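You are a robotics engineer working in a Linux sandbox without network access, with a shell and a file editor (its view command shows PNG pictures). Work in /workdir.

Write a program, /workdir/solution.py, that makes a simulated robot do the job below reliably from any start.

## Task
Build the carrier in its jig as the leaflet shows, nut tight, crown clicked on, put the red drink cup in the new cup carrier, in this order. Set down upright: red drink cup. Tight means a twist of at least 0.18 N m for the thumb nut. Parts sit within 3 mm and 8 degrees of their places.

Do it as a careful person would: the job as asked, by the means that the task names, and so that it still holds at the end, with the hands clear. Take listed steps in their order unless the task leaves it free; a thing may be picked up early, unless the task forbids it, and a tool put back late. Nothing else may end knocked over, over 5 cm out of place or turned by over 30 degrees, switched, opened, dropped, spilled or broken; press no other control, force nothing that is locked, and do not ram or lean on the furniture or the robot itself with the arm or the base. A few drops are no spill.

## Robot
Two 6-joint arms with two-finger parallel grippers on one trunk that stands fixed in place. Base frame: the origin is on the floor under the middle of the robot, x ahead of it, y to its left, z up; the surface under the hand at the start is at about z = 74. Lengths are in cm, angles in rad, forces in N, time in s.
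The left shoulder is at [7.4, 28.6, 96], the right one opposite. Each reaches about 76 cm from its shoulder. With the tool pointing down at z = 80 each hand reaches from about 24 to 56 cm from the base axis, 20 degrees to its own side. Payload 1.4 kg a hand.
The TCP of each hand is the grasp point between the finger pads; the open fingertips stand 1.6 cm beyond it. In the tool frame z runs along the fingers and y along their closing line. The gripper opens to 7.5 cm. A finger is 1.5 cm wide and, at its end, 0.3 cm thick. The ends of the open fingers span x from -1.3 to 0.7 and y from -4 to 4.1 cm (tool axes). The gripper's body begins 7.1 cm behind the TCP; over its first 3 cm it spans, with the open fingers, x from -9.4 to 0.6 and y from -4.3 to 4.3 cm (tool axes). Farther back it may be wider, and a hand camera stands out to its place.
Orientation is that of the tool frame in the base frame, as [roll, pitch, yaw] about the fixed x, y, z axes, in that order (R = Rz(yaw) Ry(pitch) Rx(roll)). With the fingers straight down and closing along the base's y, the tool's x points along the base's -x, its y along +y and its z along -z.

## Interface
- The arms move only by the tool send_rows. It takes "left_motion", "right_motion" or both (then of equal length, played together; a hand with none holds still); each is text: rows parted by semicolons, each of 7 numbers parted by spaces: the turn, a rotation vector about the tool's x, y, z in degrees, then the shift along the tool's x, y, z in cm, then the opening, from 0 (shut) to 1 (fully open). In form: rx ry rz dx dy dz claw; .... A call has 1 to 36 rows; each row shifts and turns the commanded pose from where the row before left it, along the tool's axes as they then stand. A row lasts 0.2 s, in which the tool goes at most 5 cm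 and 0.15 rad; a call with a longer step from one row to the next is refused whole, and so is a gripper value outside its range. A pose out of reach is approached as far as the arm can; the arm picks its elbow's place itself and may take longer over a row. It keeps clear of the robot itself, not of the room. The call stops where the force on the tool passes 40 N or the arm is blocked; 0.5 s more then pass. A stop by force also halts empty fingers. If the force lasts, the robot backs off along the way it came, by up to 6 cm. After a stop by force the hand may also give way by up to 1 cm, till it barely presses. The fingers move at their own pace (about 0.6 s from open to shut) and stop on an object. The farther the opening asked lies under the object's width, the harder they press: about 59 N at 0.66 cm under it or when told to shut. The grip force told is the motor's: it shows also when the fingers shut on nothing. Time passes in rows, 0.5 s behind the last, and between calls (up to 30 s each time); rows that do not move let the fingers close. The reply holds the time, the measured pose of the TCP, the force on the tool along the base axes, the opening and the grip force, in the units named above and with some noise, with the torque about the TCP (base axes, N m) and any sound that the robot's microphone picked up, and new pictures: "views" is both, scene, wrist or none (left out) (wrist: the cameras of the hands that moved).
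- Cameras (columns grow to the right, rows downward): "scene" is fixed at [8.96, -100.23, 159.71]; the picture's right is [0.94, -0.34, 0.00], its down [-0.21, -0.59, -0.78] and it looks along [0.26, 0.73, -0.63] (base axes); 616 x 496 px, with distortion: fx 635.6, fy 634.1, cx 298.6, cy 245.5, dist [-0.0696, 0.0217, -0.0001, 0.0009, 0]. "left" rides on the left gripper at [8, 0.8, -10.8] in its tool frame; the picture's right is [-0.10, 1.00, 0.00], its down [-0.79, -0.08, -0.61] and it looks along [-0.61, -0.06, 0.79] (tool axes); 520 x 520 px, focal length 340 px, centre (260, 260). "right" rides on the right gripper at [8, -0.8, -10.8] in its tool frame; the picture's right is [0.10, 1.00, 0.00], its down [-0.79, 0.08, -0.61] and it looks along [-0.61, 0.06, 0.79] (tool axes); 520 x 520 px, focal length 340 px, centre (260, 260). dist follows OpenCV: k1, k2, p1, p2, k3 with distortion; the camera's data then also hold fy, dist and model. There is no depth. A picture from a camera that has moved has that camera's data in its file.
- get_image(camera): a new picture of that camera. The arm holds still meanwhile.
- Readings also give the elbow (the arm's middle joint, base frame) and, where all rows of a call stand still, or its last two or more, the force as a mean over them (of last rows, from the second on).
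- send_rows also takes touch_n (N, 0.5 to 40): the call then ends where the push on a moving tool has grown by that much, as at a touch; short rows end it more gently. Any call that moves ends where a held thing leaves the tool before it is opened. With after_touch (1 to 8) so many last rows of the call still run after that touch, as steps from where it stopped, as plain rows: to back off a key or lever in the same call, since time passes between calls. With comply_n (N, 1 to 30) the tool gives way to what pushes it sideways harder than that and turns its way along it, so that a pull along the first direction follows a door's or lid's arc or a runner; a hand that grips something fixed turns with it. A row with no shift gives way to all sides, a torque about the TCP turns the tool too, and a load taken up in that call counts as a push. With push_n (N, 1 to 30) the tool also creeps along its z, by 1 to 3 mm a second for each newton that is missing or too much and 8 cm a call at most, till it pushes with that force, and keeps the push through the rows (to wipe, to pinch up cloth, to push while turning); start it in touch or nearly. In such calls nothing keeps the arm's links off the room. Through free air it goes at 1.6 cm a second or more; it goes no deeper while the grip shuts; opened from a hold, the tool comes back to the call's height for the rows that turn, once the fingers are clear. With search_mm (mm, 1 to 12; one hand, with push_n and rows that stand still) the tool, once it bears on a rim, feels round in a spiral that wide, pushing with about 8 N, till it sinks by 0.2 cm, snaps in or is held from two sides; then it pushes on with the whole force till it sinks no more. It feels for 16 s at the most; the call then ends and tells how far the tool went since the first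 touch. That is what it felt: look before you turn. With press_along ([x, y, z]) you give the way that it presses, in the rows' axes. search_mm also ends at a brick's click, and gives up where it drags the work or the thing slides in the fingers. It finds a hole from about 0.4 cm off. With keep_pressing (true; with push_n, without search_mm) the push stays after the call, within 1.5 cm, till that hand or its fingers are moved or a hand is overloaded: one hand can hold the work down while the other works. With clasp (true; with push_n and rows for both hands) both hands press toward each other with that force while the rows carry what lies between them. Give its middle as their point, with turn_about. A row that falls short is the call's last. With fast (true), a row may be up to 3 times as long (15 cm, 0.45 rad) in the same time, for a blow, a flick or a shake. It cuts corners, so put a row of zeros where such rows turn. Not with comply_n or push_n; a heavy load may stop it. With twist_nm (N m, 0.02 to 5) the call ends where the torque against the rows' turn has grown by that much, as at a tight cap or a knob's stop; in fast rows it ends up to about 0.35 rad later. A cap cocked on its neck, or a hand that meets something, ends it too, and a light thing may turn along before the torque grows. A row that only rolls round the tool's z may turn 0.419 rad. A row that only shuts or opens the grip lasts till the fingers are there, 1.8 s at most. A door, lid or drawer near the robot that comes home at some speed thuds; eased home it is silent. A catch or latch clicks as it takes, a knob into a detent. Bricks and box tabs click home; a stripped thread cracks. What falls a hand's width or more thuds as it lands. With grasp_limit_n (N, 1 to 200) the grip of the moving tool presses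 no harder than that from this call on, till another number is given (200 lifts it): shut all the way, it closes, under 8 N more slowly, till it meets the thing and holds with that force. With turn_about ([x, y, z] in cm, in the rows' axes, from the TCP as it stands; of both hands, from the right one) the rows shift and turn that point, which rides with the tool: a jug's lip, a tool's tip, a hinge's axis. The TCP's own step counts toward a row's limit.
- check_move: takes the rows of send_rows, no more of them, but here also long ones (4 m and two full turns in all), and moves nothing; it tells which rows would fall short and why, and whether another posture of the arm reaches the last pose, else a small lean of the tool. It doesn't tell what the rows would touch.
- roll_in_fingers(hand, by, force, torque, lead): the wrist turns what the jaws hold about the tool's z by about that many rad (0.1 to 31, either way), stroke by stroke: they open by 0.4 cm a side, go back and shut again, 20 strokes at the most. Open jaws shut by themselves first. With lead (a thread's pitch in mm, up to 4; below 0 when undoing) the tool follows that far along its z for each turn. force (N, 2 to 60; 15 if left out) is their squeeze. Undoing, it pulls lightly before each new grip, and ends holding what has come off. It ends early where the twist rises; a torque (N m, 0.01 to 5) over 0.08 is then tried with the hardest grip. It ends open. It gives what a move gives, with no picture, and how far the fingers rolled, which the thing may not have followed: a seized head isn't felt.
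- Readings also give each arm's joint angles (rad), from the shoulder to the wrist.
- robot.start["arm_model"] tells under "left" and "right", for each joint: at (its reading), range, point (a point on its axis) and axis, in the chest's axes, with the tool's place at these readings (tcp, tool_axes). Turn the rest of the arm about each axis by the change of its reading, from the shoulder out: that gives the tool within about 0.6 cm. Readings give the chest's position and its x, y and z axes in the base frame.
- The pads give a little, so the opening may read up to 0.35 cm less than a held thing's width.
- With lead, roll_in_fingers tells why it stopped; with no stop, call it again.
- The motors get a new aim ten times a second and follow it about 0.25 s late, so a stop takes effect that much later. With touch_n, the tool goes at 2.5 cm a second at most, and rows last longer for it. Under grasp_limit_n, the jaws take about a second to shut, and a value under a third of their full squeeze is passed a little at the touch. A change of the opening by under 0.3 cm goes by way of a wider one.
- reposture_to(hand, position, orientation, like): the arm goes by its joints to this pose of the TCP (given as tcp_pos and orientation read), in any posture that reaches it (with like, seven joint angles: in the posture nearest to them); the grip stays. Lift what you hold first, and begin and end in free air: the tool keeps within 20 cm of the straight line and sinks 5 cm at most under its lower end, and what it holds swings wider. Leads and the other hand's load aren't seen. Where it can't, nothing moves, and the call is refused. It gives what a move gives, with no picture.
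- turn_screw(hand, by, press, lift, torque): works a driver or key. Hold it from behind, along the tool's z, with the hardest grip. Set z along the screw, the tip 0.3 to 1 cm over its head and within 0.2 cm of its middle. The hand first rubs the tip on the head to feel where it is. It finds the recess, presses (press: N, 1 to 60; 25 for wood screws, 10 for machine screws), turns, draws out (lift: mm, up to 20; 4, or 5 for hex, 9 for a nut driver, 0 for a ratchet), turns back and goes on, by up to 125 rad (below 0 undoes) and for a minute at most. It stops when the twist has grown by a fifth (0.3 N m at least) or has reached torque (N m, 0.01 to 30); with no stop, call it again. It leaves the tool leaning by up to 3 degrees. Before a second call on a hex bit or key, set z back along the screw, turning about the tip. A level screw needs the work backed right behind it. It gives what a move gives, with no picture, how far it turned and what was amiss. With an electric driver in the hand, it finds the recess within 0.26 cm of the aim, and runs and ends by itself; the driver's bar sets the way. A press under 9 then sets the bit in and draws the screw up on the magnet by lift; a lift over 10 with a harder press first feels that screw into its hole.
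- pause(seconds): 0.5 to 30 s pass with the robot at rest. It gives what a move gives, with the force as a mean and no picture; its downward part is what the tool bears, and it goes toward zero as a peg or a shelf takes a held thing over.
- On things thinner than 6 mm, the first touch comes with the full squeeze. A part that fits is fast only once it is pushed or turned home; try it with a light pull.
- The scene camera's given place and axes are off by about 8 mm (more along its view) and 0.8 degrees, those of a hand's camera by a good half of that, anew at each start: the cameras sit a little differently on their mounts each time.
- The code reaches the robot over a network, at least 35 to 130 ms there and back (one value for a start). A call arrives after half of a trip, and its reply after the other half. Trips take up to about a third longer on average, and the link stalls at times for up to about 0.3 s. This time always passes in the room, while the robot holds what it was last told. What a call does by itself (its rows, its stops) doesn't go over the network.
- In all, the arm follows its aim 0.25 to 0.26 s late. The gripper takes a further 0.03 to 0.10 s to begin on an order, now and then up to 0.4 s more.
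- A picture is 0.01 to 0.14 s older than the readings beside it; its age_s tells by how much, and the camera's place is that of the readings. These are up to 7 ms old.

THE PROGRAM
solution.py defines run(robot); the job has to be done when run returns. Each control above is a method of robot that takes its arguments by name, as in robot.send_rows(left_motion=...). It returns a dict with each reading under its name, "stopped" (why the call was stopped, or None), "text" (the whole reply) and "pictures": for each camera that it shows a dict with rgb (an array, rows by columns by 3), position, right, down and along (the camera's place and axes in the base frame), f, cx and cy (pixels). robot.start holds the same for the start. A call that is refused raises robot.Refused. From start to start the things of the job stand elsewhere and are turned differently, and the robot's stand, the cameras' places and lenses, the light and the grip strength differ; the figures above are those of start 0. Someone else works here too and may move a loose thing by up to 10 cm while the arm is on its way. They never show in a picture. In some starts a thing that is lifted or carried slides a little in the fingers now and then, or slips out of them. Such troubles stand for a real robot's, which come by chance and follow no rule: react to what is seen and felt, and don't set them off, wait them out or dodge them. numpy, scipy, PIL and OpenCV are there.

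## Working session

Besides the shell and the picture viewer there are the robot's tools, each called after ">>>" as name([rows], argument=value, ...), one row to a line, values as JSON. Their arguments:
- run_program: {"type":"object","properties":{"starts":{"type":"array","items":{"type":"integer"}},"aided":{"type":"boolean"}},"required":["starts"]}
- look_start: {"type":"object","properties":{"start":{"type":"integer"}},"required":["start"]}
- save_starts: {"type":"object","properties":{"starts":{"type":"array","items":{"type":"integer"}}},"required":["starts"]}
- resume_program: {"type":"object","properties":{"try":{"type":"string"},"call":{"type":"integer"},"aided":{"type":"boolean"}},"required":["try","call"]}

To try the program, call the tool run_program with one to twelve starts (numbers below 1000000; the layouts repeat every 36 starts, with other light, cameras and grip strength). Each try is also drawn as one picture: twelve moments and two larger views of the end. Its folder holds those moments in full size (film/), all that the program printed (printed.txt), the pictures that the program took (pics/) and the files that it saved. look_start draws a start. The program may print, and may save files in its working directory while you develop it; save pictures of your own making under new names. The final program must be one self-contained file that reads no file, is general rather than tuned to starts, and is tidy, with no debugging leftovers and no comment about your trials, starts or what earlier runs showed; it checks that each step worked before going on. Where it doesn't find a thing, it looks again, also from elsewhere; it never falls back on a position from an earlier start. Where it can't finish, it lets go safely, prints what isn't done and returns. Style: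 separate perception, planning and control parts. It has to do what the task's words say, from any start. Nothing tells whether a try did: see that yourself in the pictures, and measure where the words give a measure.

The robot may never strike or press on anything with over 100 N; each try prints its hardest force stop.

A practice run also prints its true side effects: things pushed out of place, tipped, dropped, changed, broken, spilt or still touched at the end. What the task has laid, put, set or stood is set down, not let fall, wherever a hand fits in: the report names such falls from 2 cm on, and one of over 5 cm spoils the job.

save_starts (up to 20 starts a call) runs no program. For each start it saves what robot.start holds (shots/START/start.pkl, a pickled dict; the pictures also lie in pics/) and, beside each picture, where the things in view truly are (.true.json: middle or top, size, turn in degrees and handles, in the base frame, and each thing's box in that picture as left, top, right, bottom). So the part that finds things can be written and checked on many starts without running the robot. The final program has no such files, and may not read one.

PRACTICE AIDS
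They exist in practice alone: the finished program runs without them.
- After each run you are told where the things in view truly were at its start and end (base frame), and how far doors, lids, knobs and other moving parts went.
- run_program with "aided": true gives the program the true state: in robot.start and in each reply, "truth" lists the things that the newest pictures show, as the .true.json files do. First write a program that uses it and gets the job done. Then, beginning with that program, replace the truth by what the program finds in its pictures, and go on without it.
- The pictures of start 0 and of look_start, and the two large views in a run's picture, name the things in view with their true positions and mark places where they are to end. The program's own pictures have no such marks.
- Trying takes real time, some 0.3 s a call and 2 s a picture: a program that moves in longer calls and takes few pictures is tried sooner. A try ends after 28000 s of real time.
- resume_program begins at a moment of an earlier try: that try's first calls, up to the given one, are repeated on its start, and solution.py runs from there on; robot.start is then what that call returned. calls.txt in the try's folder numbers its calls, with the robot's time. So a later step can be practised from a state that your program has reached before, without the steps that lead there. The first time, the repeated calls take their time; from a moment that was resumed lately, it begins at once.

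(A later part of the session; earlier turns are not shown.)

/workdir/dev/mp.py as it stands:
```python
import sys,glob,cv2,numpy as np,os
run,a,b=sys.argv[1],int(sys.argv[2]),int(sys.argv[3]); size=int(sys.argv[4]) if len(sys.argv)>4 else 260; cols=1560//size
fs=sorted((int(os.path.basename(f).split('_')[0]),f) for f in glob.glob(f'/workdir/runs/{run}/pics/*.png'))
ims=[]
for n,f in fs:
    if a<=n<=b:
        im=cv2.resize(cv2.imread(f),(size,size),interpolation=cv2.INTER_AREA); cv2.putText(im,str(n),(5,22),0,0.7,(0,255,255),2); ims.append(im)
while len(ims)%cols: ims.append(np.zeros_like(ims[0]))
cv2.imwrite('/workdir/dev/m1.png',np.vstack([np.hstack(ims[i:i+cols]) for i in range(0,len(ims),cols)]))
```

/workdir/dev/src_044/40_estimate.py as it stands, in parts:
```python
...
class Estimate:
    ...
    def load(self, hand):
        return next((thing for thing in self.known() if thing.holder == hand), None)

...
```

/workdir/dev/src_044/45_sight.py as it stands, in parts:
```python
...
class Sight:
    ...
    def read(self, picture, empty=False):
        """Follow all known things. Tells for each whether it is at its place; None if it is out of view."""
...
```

>>> run_program(starts=[144,145,146,147,148,149,150,151,152,153,154,155], aided=false)

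```text
start 144: the program ran to its end; ended at 1198 s after 735 calls; force stops 0; side effects: none; picture: runs/044_start144/film.png
truly, at the start (base frame, cm): carrier jig middle [39.5, 0.0, 74.8], turned -90.0 degrees; carrier sole middle [48.9, 32.0, 77.7], turned -93.0 degrees; ballast weight middle [36.6, 32.1, 75.7], turned -93.0 degrees; sensor magnet middle [23.9, 16.4, 75.0], turned 127.0 degrees; sensor magnet middle [29.2, 7.1, 75.0], turned -147.0 degrees; carrier shell middle [48.6, 18.2, 77.2], turned -93.0 degrees; washer middle [38.4, -15.3, 76.2], turned -92.0 degrees; thumb nut middle [27.9, -33.0, 74.8], turned 20.0 degrees; carrier crown middle [47.3, -21.2, 77.0], turned -162.0 degrees; red drink cup middle [42.2, -36.3, 78.1], turned -87.0 degrees; new cup carrier top [47.3, -21.2, 77.8], turned -162.0 degrees; crown parts board middle [45.3, -19.1, 75.0], turned -92.0 degrees; sole parts board middle [43.8, 25.2, 74.6], turned -93.0 degrees; carrier leaflet middle [73.2, 1.6, 87.3], turned -86.0 degrees
truly, at the end (base frame, cm): carrier jig middle [39.5, 0.0, 74.8], turned -90.0 degrees; carrier sole middle [40.2, 0.0, 77.7], turned -92.0 degrees; carrier shell middle [39.4, 0.1, 77.6], turned -133.0 degrees; washer middle [39.4, 0.0, 78.4], turned -78.0 degrees; carrier crown middle [39.4, 0.1, 80.0], turned -139.0 degrees; red drink cup middle [39.2, 0.1, 85.0], turned -26.0 degrees; new cup carrier top [39.4, 0.1, 80.8], turned -139.0 degrees; crown parts board middle [45.3, -19.1, 75.0], turned -92.0 degrees; sole parts board middle [43.8, 25.2, 74.6], turned -93.0 degrees

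start 145: the program ran to its end; ended at 1079 s after 656 calls; force stops 0; side effects: none; picture: runs/044_start145/film.png
truly, at the start (base frame, cm): carrier jig middle [44.5, 10.0, 74.8], turned -90.0 degrees; carrier sole middle [53.8, 44.6, 77.7], turned -105.0 degrees; ballast weight middle [41.8, 47.3, 75.7], turned -105.0 degrees; sensor magnet middle [30.3, 14.8, 75.0], turned 28.0 degrees; sensor magnet middle [28.6, 28.6, 75.0], turned -100.0 degrees; carrier shell middle [50.5, 31.1, 77.2], turned -105.0 degrees; washer middle [37.5, -6.6, 76.2], turned -85.0 degrees; thumb nut middle [29.2, 6.7, 74.8], turned -139.0 degrees; carrier crown middle [52.1, -8.2, 77.0], turned -77.0 degrees; red drink cup middle [42.4, -26.3, 78.1], turned -169.0 degrees; new cup carrier top [52.1, -8.2, 77.8], turned -77.0 degrees; crown parts board middle [44.8, -9.5, 75.0], turned -85.0 degrees; sole parts board middle [47.3, 39.1, 74.6], turned -105.0 degrees
truly, at the end (base frame, cm): carrier jig middle [44.5, 10.0, 74.8], turned -90.0 degrees; carrier shell middle [44.5, 10.0, 77.6], turned -136.0 degrees; carrier crown middle [44.5, 10.0, 80.0], turned -40.0 degrees; red drink cup middle [44.4, 10.0, 85.0], turned -101.0 degrees; new cup carrier top [44.5, 10.0, 80.8], turned -40.0 degrees; crown parts board middle [44.8, -9.5, 75.0], turned -85.0 degrees; sole parts board middle [47.3, 39.1, 74.6], turned -105.0 degrees

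start 146: the program ran to its end; ended at 1115 s after 675 calls; force stops 0; side effects: none; picture: runs/044_start146/film.png
truly, at the start (base frame, cm): carrier jig middle [44.5, 10.0, 74.8], turned -90.0 degrees; carrier sole middle [56.5, 43.2, 77.7], turned -95.0 degrees; ballast weight middle [44.2, 43.8, 75.7], turned -95.0 degrees; sensor magnet middle [29.6, 29.3, 75.0], turned 112.0 degrees; sensor magnet middle [29.0, 11.3, 75.0], turned 95.0 degrees; carrier shell middle [55.6, 29.4, 77.2], turned -95.0 degrees; washer middle [39.2, -5.1, 76.2], turned -89.0 degrees; thumb nut middle [28.1, 3.1, 74.8], turned -161.0 degrees; carrier crown middle [49.0, -9.4, 77.0], turned -6.0 degrees; red drink cup middle [33.1, -23.3, 78.1], turned 51.0 degrees; new cup carrier top [49.0, -9.4, 77.8], turned -6.0 degrees; crown parts board middle [46.3, -8.5, 75.0], turned -89.0 degrees; sole parts board middle [51.1, 36.7, 74.6], turned -95.0 degrees
truly, at the end (base frame, cm): carrier jig middle [44.5, 10.0, 74.8], turned -90.0 degrees; carrier sole middle [45.3, 10.1, 77.7], turned -92.0 degrees; carrier shell middle [44.5, 10.1, 77.6], turned -113.0 degrees; carrier crown middle [44.5, 10.1, 80.0], turned 30.0 degrees; red drink cup middle [44.5, 10.0, 85.0], turned 29.0 degrees; new cup carrier top [44.5, 10.1, 80.8], turned 30.0 degrees; crown parts board middle [46.3, -8.5, 75.0], turned -89.0 degrees; sole parts board middle [51.1, 36.7, 74.6], turned -95.0 degrees

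start 147: the program ran to its end; ended at 1569 s after 990 calls; force stops 0; side effects: none; picture: runs/044_start147/film.png
truly, at the start (base frame, cm): carrier jig middle [39.5, 5.0, 74.8], turned -90.0 degrees; carrier sole middle [42.0, 40.3, 77.7], turned -82.0 degrees; ballast weight middle [30.0, 38.0, 75.7], turned -82.0 degrees; sensor magnet middle [19.6, 17.5, 75.0], turned 134.0 degrees; sensor magnet middle [21.9, 38.5, 75.0], turned 65.0 degrees; carrier shell middle [44.4, 26.7, 77.2], turned -82.0 degrees; washer middle [30.6, -9.3, 76.2], turned -94.0 degrees; thumb nut middle [21.1, -3.1, 74.8], turned -43.0 degrees; carrier crown middle [50.2, -22.5, 76.7], turned -163.0 degrees; red drink cup middle [30.4, -29.0, 78.1], turned -151.0 degrees; new cup carrier top [50.3, -22.6, 77.5], turned -163.0 degrees; crown parts board middle [37.4, -13.3, 75.0], turned -94.0 degrees; sole parts board middle [38.3, 32.7, 74.6], turned -82.0 degrees; carrier leaflet middle [69.8, 15.9, 87.3], turned -109.0 degrees
truly, at the end (base frame, cm): carrier jig middle [39.5, 5.0, 74.8], turned -90.0 degrees; carrier sole middle [40.3, 5.0, 77.7], turned -92.0 degrees; carrier shell middle [39.5, 5.0, 77.6], turned -128.0 degrees; carrier crown middle [39.5, 5.0, 80.0], turned -123.0 degrees; red drink cup middle [39.4, 5.0, 85.0], turned -158.0 degrees; new cup carrier top [39.5, 5.0, 80.8], turned -123.0 degrees; sole parts board middle [38.3, 32.7, 74.6], turned -82.0 degrees; crown parts board middle [37.4, -13.3, 75.0], turned -94.0 degrees

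start 148: the program ran to its end; ended at 1244 s after 722 calls; force stops 0; side effects: none; picture: runs/044_start148/film.png
truly, at the start (base frame, cm): carrier jig middle [49.5, 5.0, 74.8], turned -90.0 degrees; carrier sole middle [56.6, 35.6, 77.7], turned -107.0 degrees; ballast weight middle [44.7, 38.7, 75.7], turned -107.0 degrees; sensor magnet middle [34.7, -7.6, 75.0], turned 128.0 degrees; sensor magnet middle [40.7, 23.7, 75.4], turned -107.0 degrees; washer middle [46.4, -12.8, 76.2], turned -76.0 degrees; thumb nut middle [35.1, 10.2, 74.8], turned 107.0 degrees; carrier crown middle [56.4, -14.4, 77.0], turned -5.0 degrees; red drink cup middle [56.1, -32.3, 78.1], turned -40.0 degrees; new cup carrier top [56.4, -14.4, 77.8], turned -5.0 degrees; crown parts board middle [54.0, -14.5, 75.0], turned -76.0 degrees; sole parts board middle [50.0, 30.3, 74.6], turned -107.0 degrees
truly, at the end (base frame, cm): carrier jig middle [49.5, 5.0, 74.8], turned -90.0 degrees; carrier sole middle [50.3, 5.0, 77.7], turned -92.0 degrees; carrier shell middle [49.6, 5.1, 77.6], turned -155.0 degrees; carrier crown middle [49.6, 5.1, 80.0], turned 26.0 degrees; red drink cup middle [49.7, 5.1, 85.0], turned 21.0 degrees; new cup carrier top [49.6, 5.1, 80.8], turned 26.0 degrees; crown parts board middle [54.0, -14.5, 75.0], turned -76.0 degrees; sole parts board middle [50.0, 30.3, 74.6], turned -107.0 degrees

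start 149: the program ran to its end; ended at 1495 s after 955 calls; force stops 0; side effects: none; picture: runs/044_start149/film.png
truly, at the start (base frame, cm): carrier jig middle [49.5, 5.0, 74.8], turned -90.0 degrees; carrier sole middle [55.2, 36.1, 77.7], turned -91.0 degrees; ballast weight middle [42.9, 35.7, 75.7], turned -91.0 degrees; sensor magnet middle [30.9, 37.3, 75.0], turned -141.0 degrees; sensor magnet middle [33.5, 17.9, 75.0], turned -136.0 degrees; carrier shell middle [55.5, 22.3, 77.2], turned -91.0 degrees; washer middle [44.0, -9.3, 76.2], turned -99.0 degrees; thumb nut middle [32.0, -11.5, 74.8], turned -47.0 degrees; carrier crown middle [61.7, -17.2, 77.0], turned 141.0 degrees; red drink cup middle [49.0, -33.1, 78.1], turned 155.0 degrees; new cup carrier top [61.7, -17.2, 77.8], turned 141.0 degrees; crown parts board middle [50.4, -13.9, 75.0], turned -99.0 degrees; sole parts board middle [50.3, 29.1, 74.6], turned -91.0 degrees
truly, at the end (base frame, cm): carrier jig middle [49.5, 5.0, 74.8], turned -90.0 degrees; carrier sole middle [50.3, 5.0, 77.7], turned -92.0 degrees; carrier shell middle [49.5, 5.0, 77.6], turned -106.0 degrees; carrier crown middle [49.5, 5.0, 80.0], turned 172.0 degrees; red drink cup middle [49.4, 4.9, 85.0], turned -136.0 degrees; new cup carrier top [49.5, 5.0, 80.8], turned 172.0 degrees; crown parts board middle [50.4, -13.9, 75.0], turned -99.0 degrees; sole parts board middle [50.3, 29.1, 74.6], turned -91.0 degrees

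start 150: the program ran to its end; ended at 1239 s after 738 calls; force stops 0; side effects: none; picture: runs/044_start150/film.png
truly, at the start (base frame, cm): carrier jig middle [44.5, 0.0, 74.8], turned -90.0 degrees; carrier sole middle [54.8, 33.8, 77.7], turned -90.0 degrees; ballast weight middle [42.6, 33.3, 75.7], turned -90.0 degrees; sensor magnet middle [28.1, 5.1, 75.0], turned 139.0 degrees; sensor magnet middle [32.6, 6.9, 75.0], turned -22.0 degrees; carrier shell middle [55.4, 20.1, 77.2], turned -90.0 degrees; washer middle [30.8, -16.9, 76.2], turned -83.0 degrees; thumb nut middle [36.1, -19.5, 76.0], turned 96.0 degrees; carrier crown middle [50.9, -18.5, 76.9], turned -3.0 degrees; red drink cup middle [47.4, -37.2, 78.1], turned 66.0 degrees; new cup carrier top [51.1, -18.5, 77.7], turned -3.0 degrees; crown parts board middle [38.2, -19.4, 75.0], turned -83.0 degrees; sole parts board middle [50.1, 26.8, 74.6], turned -90.0 degrees; carrier leaflet middle [67.5, -10.5, 87.3], turned -90.0 degrees
truly, at the end (base frame, cm): carrier jig middle [44.5, 0.0, 74.8], turned -90.0 degrees; carrier sole middle [45.2, 0.0, 77.7], turned -92.0 degrees; carrier shell middle [44.5, 0.0, 77.6], turned -119.0 degrees; carrier crown middle [44.5, 0.0, 80.0], turned 18.0 degrees; red drink cup middle [44.5, 0.2, 85.0], turned 127.0 degrees; new cup carrier top [44.5, 0.0, 80.8], turned 18.0 degrees; crown parts board middle [38.2, -19.4, 75.0], turned -83.0 degrees; carrier leaflet middle [67.5, -10.5, 87.3], turned -90.0 degrees; sole parts board middle [50.1, 26.8, 74.6], turned -90.0 degrees

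start 151: the program ran to its end; ended at 1161 s after 691 calls; force stops 0; side effects: none; picture: runs/044_start151/film.png
truly, at the start (base frame, cm): carrier jig middle [49.5, 5.0, 74.8], turned -90.0 degrees; carrier sole middle [60.8, 39.0, 77.7], turned -92.0 degrees; ballast weight middle [48.5, 38.8, 75.7], turned -92.0 degrees; sensor magnet middle [39.8, 18.5, 75.0], turned -40.0 degrees; sensor magnet middle [36.1, -2.7, 75.0], turned -61.0 degrees; carrier shell middle [60.8, 25.2, 77.2], turned -92.0 degrees; washer middle [40.5, -12.2, 76.2], turned -82.0 degrees; thumb nut middle [31.4, -11.8, 74.8], turned 51.0 degrees; carrier crown middle [62.2, -18.6, 76.7], turned -85.0 degrees; red drink cup middle [44.5, -34.6, 78.1], turned 16.0 degrees; new cup carrier top [62.3, -18.6, 77.5], turned -85.0 degrees; crown parts board middle [47.9, -14.8, 75.0], turned -82.0 degrees; sole parts board middle [55.8, 32.1, 74.6], turned -92.0 degrees
truly, at the end (base frame, cm): carrier jig middle [49.5, 5.0, 74.8], turned -90.0 degrees; carrier sole middle [50.3, 5.0, 77.7], turned -92.0 degrees; carrier shell middle [49.6, 5.1, 77.6], turned -80.0 degrees; carrier crown middle [49.6, 5.1, 80.0], turned -93.0 degrees; red drink cup middle [49.4, 5.1, 85.0], turned 82.0 degrees; new cup carrier top [49.6, 5.1, 80.8], turned -93.0 degrees; crown parts board middle [47.9, -14.8, 75.0], turned -82.0 degrees; sole parts board middle [55.8, 32.1, 74.6], turned -92.0 degrees

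start 152: the program ran to its end; ended at 1224 s after 741 calls; force stops 0; side effects: none; picture: runs/044_start152/film.png
truly, at the start (base frame, cm): carrier jig middle [54.5, 10.0, 74.8], turned -90.0 degrees; carrier sole middle [58.1, 43.9, 77.7], turned -81.0 degrees; ballast weight middle [46.1, 41.4, 75.7], turned -81.0 degrees; sensor magnet middle [37.4, 15.2, 75.0], turned -164.0 degrees; sensor magnet middle [37.6, 3.0, 75.0], turned 13.0 degrees; carrier shell middle [60.7, 30.3, 77.2], turned -81.0 degrees; washer middle [46.1, -4.9, 76.2], turned -98.0 degrees; thumb nut middle [36.4, 11.1, 74.8], turned -7.0 degrees; carrier crown middle [54.7, -9.8, 77.0], turned -110.0 degrees; red drink cup middle [58.1, -28.3, 78.1], turned 24.0 degrees; new cup carrier top [54.7, -9.8, 77.8], turned -110.0 degrees; sole parts board middle [54.5, 36.2, 74.6], turned -81.0 degrees; crown parts board middle [52.6, -9.3, 75.0], turned -98.0 degrees
truly, at the end (base frame, cm): carrier jig middle [54.5, 10.0, 74.8], turned -90.0 degrees; carrier sole middle [55.4, 10.0, 77.7], turned -91.0 degrees; carrier shell middle [54.6, 10.0, 77.6], turned 177.0 degrees; carrier crown middle [54.6, 10.0, 80.0], turned -133.0 degrees; red drink cup middle [54.5, 10.2, 85.0], turned 80.0 degrees; new cup carrier top [54.6, 10.0, 80.8], turned -133.0 degrees; crown parts board middle [52.6, -9.3, 75.0], turned -98.0 degrees; sole parts board middle [54.5, 36.2, 74.6], turned -81.0 degrees; carrier leaflet middle [84.3, 17.5, 87.3], turned -97.0 degrees

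start 153: the program ran to its end; ended at 1196 s after 720 calls; force stops 0; side effects: none; picture: runs/044_start153/film.png
truly, at the start (base frame, cm): carrier jig middle [44.5, 5.0, 74.8], turned -90.0 degrees; carrier sole middle [53.5, 38.5, 77.7], turned -107.0 degrees; ballast weight middle [41.6, 41.7, 75.7], turned -107.0 degrees; sensor magnet middle [31.1, 1.5, 75.0], turned -106.0 degrees; sensor magnet middle [27.7, 8.7, 75.0], turned -8.0 degrees; carrier shell middle [49.7, 25.2, 77.2], turned -107.0 degrees; washer middle [35.5, -12.8, 76.2], turned -92.0 degrees; thumb nut middle [53.7, -20.9, 76.0], turned -104.0 degrees; carrier crown middle [35.2, -29.8, 75.8], turned 119.0 degrees; red drink cup middle [58.9, -32.2, 78.1], turned -142.0 degrees; new cup carrier top [35.2, -29.8, 76.6], turned 119.0 degrees; crown parts board middle [42.4, -16.6, 75.0], turned -92.0 degrees; sole parts board middle [46.8, 33.2, 74.6], turned -107.0 degrees
truly, at the end (base frame, cm): carrier jig middle [44.5, 5.0, 74.8], turned -90.0 degrees; carrier shell middle [44.5, 5.1, 77.6], turned -169.0 degrees; carrier crown middle [44.5, 5.1, 80.0], turned -172.0 degrees; red drink cup middle [44.3, 5.2, 85.0], turned -109.0 degrees; new cup carrier top [44.5, 5.1, 80.8], turned -172.0 degrees; crown parts board middle [42.4, -16.6, 75.0], turned -92.0 degrees; sole parts board middle [46.8, 33.2, 74.6], turned -107.0 degrees

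start 154: the program ran to its end; ended at 1217 s after 774 calls; force stops 0; side effects: none; picture: runs/044_start154/film.png
truly, at the start (base frame, cm): carrier jig middle [39.5, -5.0, 74.8], turned -90.0 degrees; carrier sole middle [42.7, 28.9, 77.7], turned -91.0 degrees; ballast weight middle [30.4, 28.6, 75.7], turned -91.0 degrees; sensor magnet middle [22.9, -3.8, 75.0], turned 12.0 degrees; sensor magnet middle [22.1, 1.3, 75.0], turned 101.0 degrees; carrier shell middle [42.8, 15.1, 77.2], turned -91.0 degrees; washer middle [32.6, -21.2, 76.2], turned -98.0 degrees; thumb nut middle [38.7, -46.6, 74.8], turned -81.0 degrees; carrier crown middle [52.1, -27.0, 76.8], turned 155.0 degrees; red drink cup middle [52.2, -42.6, 78.1], turned -116.0 degrees; new cup carrier top [52.3, -27.0, 77.6], turned 155.0 degrees; sole parts board middle [37.8, 22.0, 74.6], turned -91.0 degrees; crown parts board middle [39.0, -25.7, 75.0], turned -98.0 degrees
truly, at the end (base frame, cm): carrier jig middle [39.5, -5.0, 74.8], turned -90.0 degrees; carrier sole middle [40.3, -4.9, 77.7], turned -92.0 degrees; carrier shell middle [39.5, -4.9, 77.6], turned -99.0 degrees; carrier crown middle [39.5, -4.9, 80.0], turned 177.0 degrees; red drink cup middle [39.5, -5.0, 85.0], turned -66.0 degrees; new cup carrier top [39.5, -4.9, 80.8], turned 177.0 degrees; sole parts board middle [37.8, 21.9, 74.6], turned -91.0 degrees; crown parts board middle [39.0, -25.7, 75.0], turned -98.0 degrees

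start 155: the program ran to its end; ended at 1261 s after 754 calls; force stops 0; side effects: none; picture: runs/044_start155/film.png
truly, at the start (base frame, cm): carrier jig middle [44.5, -5.0, 74.8], turned -90.0 degrees; carrier sole middle [55.9, 26.3, 77.7], turned -99.0 degrees; ballast weight middle [43.7, 27.7, 75.7], turned -99.0 degrees; sensor magnet middle [27.7, -13.0, 75.0], turned 170.0 degrees; carrier shell middle [54.2, 12.6, 77.2], turned -99.0 degrees; washer middle [39.7, -19.4, 76.2], turned -98.0 degrees; thumb nut middle [27.2, -27.8, 74.8], turned -92.0 degrees; carrier crown middle [46.9, -30.9, 77.0], turned -89.0 degrees; red drink cup middle [50.8, -45.9, 78.1], turned 133.0 degrees; new cup carrier top [46.9, -30.9, 77.8], turned -89.0 degrees; crown parts board middle [46.1, -23.9, 75.0], turned -98.0 degrees; sole parts board middle [50.1, 20.1, 74.6], turned -99.0 degrees
truly, at the end (base frame, cm): carrier jig middle [44.5, -5.0, 74.8], turned -90.0 degrees; carrier sole middle [45.2, -5.0, 77.7], turned -92.0 degrees; carrier shell middle [44.4, -5.0, 77.6], turned -108.0 degrees; carrier crown middle [44.4, -5.0, 80.0], turned -53.0 degrees; red drink cup middle [44.6, -5.1, 85.0], turned 179.0 degrees; new cup carrier top [44.4, -5.0, 80.8], turned -53.0 degrees; crown parts board middle [46.1, -23.9, 75.0], turned -98.0 degrees; sole parts board middle [50.1, 20.1, 74.6], turned -99.0 degrees
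```

```bash
cd /workdir; for r in runs/044_*; do echo "$r: printed='$(cat $r/printed.txt 2>/dev/null)' pics=$(ls $r/pics/*.png | wc -l)"; done; ls runs/044_start144 | head; head -3 runs/044_start144/calls.txt; cat runs/044_start144/pics/$(ls runs/044_start144/pics | grep json | tail -1) | head -c 600; echo; ls -t dev/*.py | head -20
```

```text
runs/044_start144: printed='' pics=151
runs/044_start145: printed='' pics=143
runs/044_start146: printed='' pics=143
runs/044_start147: printed='' pics=197
runs/044_start148: printed='' pics=168
runs/044_start149: printed='' pics=177
runs/044_start150: printed='' pics=154
runs/044_start151: printed='' pics=154
runs/044_start152: printed='' pics=161
runs/044_start153: printed='' pics=153
runs/044_start154: printed='' pics=161
runs/044_start155: printed='' pics=154
calls.txt
film
film.png
pics
printed.txt
solution.py
1 0.8 s reposture_to
2 3.7 s send_rows
3 4.5 s reposture_to
{"position": [24.46, -13.28, 113.23], "right": [-0.7002, 0.7137, -0.0144], "down": [0.3802, 0.39, 0.8387], "along": [0.6042, 0.5817, -0.5445], "f": 340.0, "cx": 260.0, "cy": 260.0, "age_s": 0.036}
dev/final_044.py
dev/t_final.py
dev/s_tilt.py
dev/t_drift.py
dev/t_rim.py
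dev/mp.py
dev/final_038.py
dev/s_cup.py
dev/t_b.py
dev/t_route.py
dev/t_moved.py
dev/t_t.py
dev/t_r.py
dev/t_w.py
dev/t_cuptilt.py
dev/t_leaning3.py
dev/t_leaning.py
dev/t_leaning2.py
dev/t_crown.py
dev/lib.py
```

```bash
cd /workdir; cat > dev/check044.py <<'EOF'
import glob,json,os,cv2,numpy as np
from multiprocessing import Pool
J={144:(39.5,0),145:(44.5,10),146:(44.5,10),147:(39.5,5),148:(49.5,5),149:(49.5,5),150:(44.5,0),151:(49.5,5),152:(54.5,10),153:(44.5,5),154:(39.5,-5),155:(44.5,-5)}
def one(s):
    fs=sorted((int(os.path.basename(f).split('_')[0]),f) for f in glob.glob(f'/workdir/runs/044_start{s}/pics/*.png'))
    rows=[]
    for n,f in fs:
        j=json.load(open(f[:-3]+'json')); R=np.array([j['right'],j['down'],j['along']]); p=R@(np.r_[J[s],77.5]-j['position'])
        if p[2]<5 or np.linalg.norm(p)>36: continue
        u=260+340*p[:2]/p[2]; r=340*8/p[2]
        if not(60<u[0]<460 and 30<u[1]<380): continue
        z=130/r; M=np.array([[z,0,130-z*u[0]],[0,z,130-z*u[1]]]); im=cv2.warpAffine(cv2.imread(f),M,(260,260),flags=cv2.INTER_CUBIC)
        h=cv2.cvtColor(im,cv2.COLOR_BGR2HSV)[30:230,30:230].astype(int)
        red=(((h[...,0]<6)|(h[...,0]>172))&(h[...,1]>150)&(h[...,2]>60)).astype(np.uint8)
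        a=cv2.connectedComponentsWithStats(cv2.morphologyEx(red,cv2.MORPH_OPEN,np.ones((3,3))))[2][1:,4]
        green=((h[...,0]>45)&(h[...,0]<90)&(h[...,1]>90)&(h[...,2]>30)).sum()
        cv2.putText(im,f'{s}:{n}',(3,18),0,0.6,(0,255,255),2)
        rows.append((n,im,((a>120)&(a<2500)).sum(),green,np.linalg.norm(p),red.sum()))
    g=[r for r in rows if r[3]>60]; first=g[0][0]
    mag=[r for r in rows if r[2]==2 and r[0]<first]
    mag=min([r for r in mag if r[0]>mag[-1][0]-60][:] ,key=lambda r:-r[5]*0+abs(r[4]-22))
    cupfirst=next(r[0] for r in rows if r[0]>g[-1][0] and r[5]>6000)
    crown=[r for r in rows if r[0]<cupfirst and r[5]<500][-1]
    gl=[r for r in g if r[0]<crown[0]]
    nut=max(gl[-6:],key=lambda r:r[3])
    last=cv2.resize(cv2.imread(fs[-1][1]),(260,260),interpolation=cv2.INTER_AREA)
    return np.vstack([mag[1],nut[1],crown[1],last])
if __name__=='__main__':
    with Pool(4) as p: c=p.map(one,sorted(J))
    cv2.imwrite('/workdir/dev/c1.png',np.hstack(c[:6])); cv2.imwrite('/workdir/dev/c2.png',np.hstack(c[6:]))
EOF
python3 dev/check044.py
```

```text
/workdir/dev/check044.py:21: RuntimeWarning: overflow encountered in scalar negative
  mag=min([r for r in mag if r[0]>mag[-1][0]-60][:] ,key=lambda r:-r[5]*0+abs(r[4]-22))
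/workdir/dev/check044.py:21: RuntimeWarning: overflow encountered in scalar negative
  mag=min([r for r in mag if r[0]>mag[-1][0]-60][:] ,key=lambda r:-r[5]*0+abs(r[4]-22))
/workdir/dev/check044.py:21: RuntimeWarning: overflow encountered in scalar negative
  mag=min([r for r in mag if r[0]>mag[-1][0]-60][:] ,key=lambda r:-r[5]*0+abs(r[4]-22))
/workdir/dev/check044.py:21: RuntimeWarning: overflow encountered in scalar negative
  mag=min([r for r in mag if r[0]>mag[-1][0]-60][:] ,key=lambda r:-r[5]*0+abs(r[4]-22))
multiprocessing.pool.RemoteTraceback: 
"""
Traceback (most recent call last):
  File "/workdir/dev/check044.py", line 21, in one
    mag=min([r for r in mag if r[0]>mag[-1][0]-60][:] ,key=lambda r:-r[5]*0+abs(r[4]-22))
ValueError: min() iterable argument is empty
"""

The above exception was the direct cause of the following exception:

Traceback (most recent call last):
  File "/workdir/dev/check044.py", line 29, in <module>
    with Pool(4) as p: c=p.map(one,sorted(J))
                         ~~~~~^^^^^^^^^^^^^^^
ValueError: min() iterable argument is empty
```

View /workdir/dev/c1.png

```text
The path /workdir/dev/c1.png does not exist. Please provide a valid path.
```

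View /workdir/dev/c2.png

```text
The path /workdir/dev/c2.png does not exist. Please provide a valid path.
```

```bash
cd /workdir; python3 - <<'EOF'
s=open('dev/check044.py').read()
a=s.index("    g=[r for r in rows if r[3]>60]"); b=s.index("    last=cv2")
s=s[:a]+'''    g=[r for r in rows if r[3]>60 and r[0]>200]; mid=g[len(g)//2][0]
    mag=[r for r in rows if r[2]==2 and 100<r[0]<mid] or rows[:1]
    mag=mag[max(len(mag)-2,0)]
    cupfirst=next((r[0] for r in rows if r[0]>mid and r[5]>6000),rows[-1][0])
    crown=[r for r in rows if r[0]<cupfirst and r[5]<500][-1]
    gl=[r for r in g if r[0]<crown[0]]
    nut=max(gl[-8:],key=lambda r:r[3])
'''+s[b:]
s=s.replace("red.sum()))","int(red.sum())))")
open('dev/check044.py','w').write(s)
EOF
python3 dev/check044.py
```

```text
(no output)
```

View /workdir/dev/c1.png

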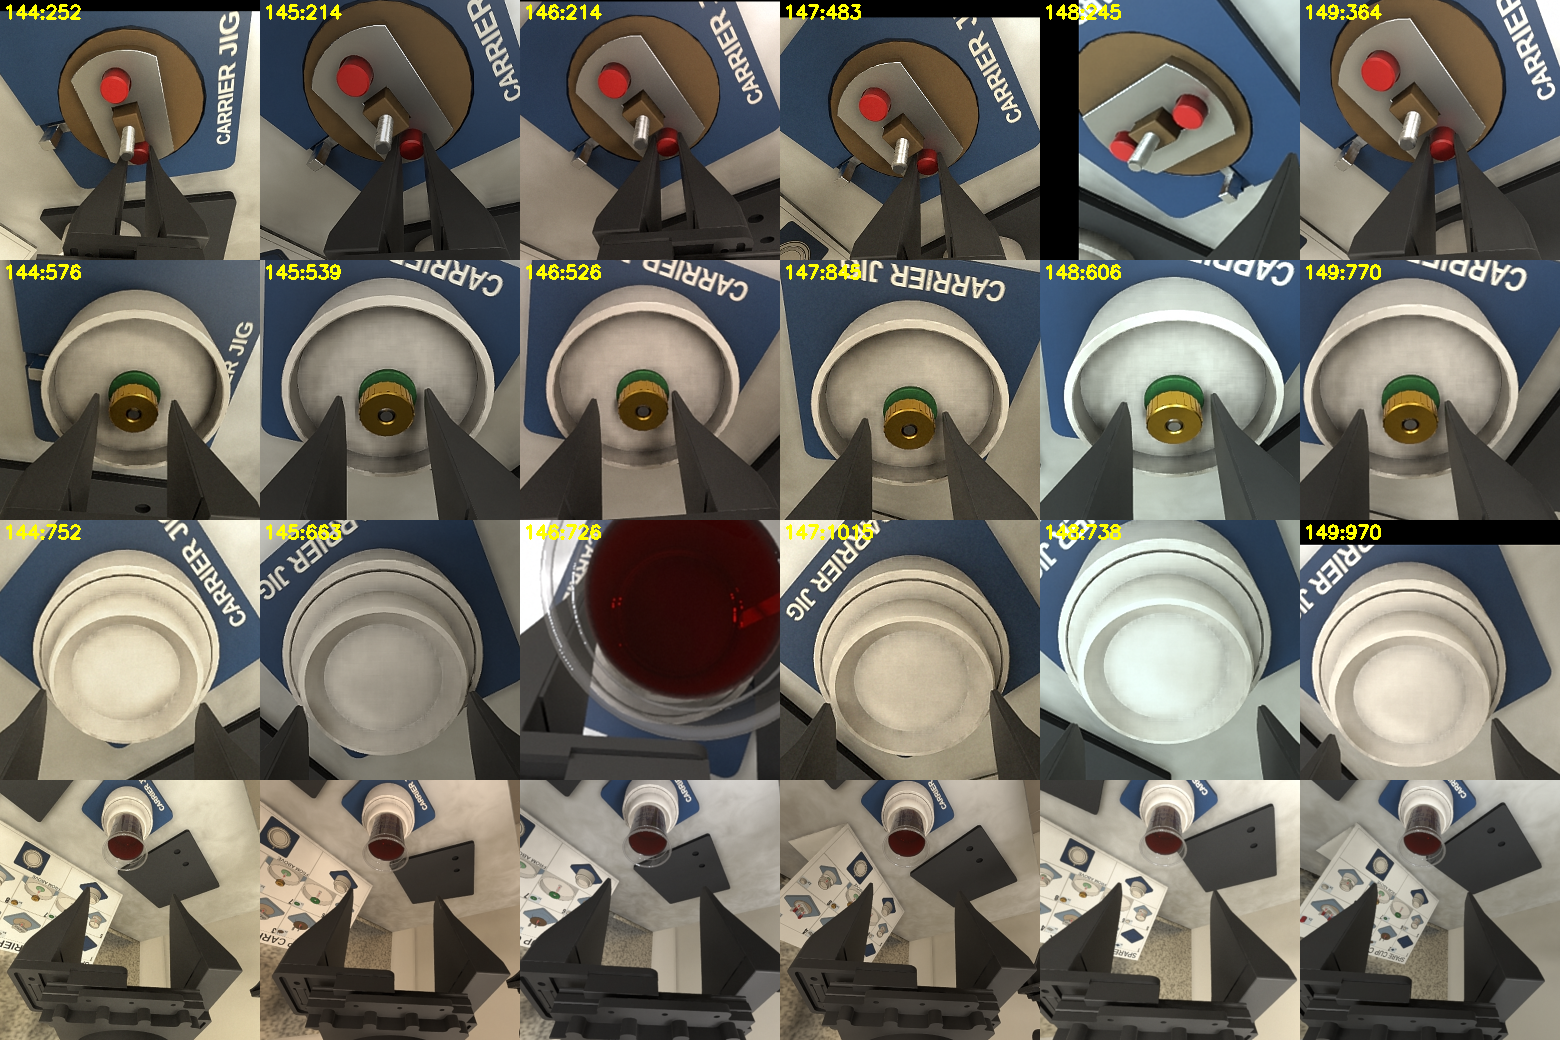

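View /workdir/dev/c2.png

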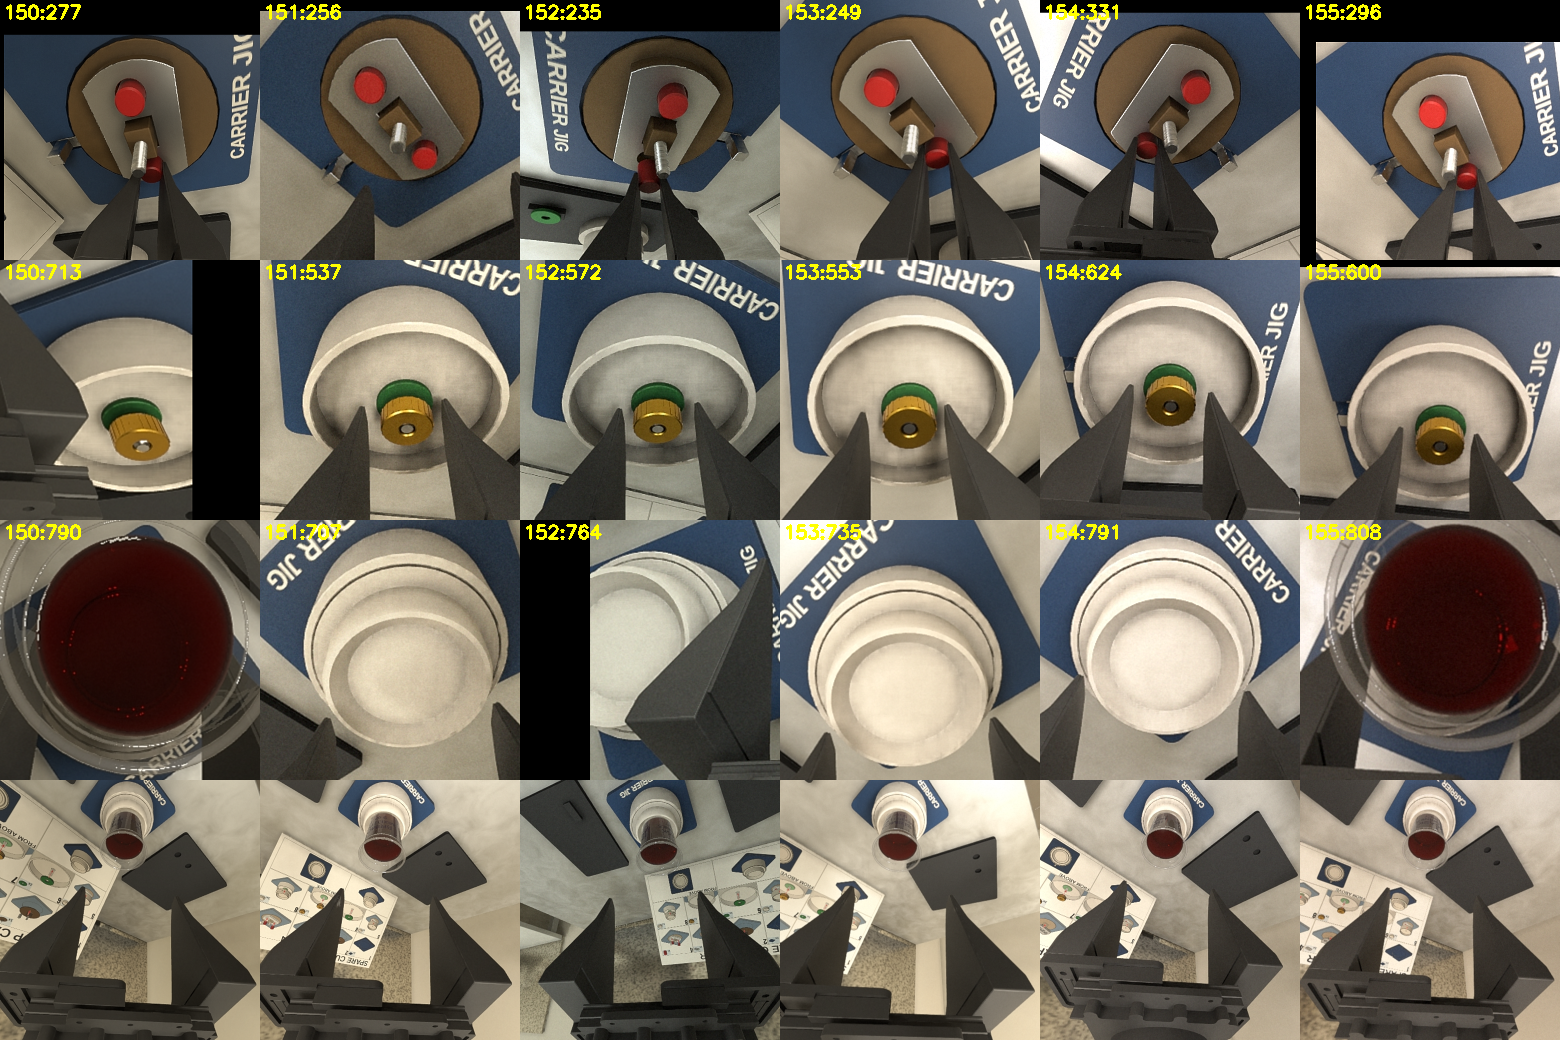

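```bash
cd /workdir; sed -e 's/mag=mag\[max(len(mag)-2,0)\]/mag=mag[-1]/' -e 's/return np.vstack(\[mag\[1\],nut\[1\],crown\[1\],last\])/return np.vstack([mag[1],gl[-1][1] if gl[-1][3]>150 else gl[-2][1]])/' -e "s#cv2.imwrite('/workdir/dev/c1.png',np.hstack(c\[:6\])).*#cv2.imwrite('/workdir/dev/c1.png',np.vstack([np.hstack(c[:6]),np.hstack(c[6:])]))#" dev/check044.py > dev/check044b.py; python3 dev/check044b.py; python3 dev/mp.py 044_start147 20 540 130; cp dev/m1.png dev/c2.png; python3 dev/mp.py 044_start149 20 560 130
```

```text
(no output)
```

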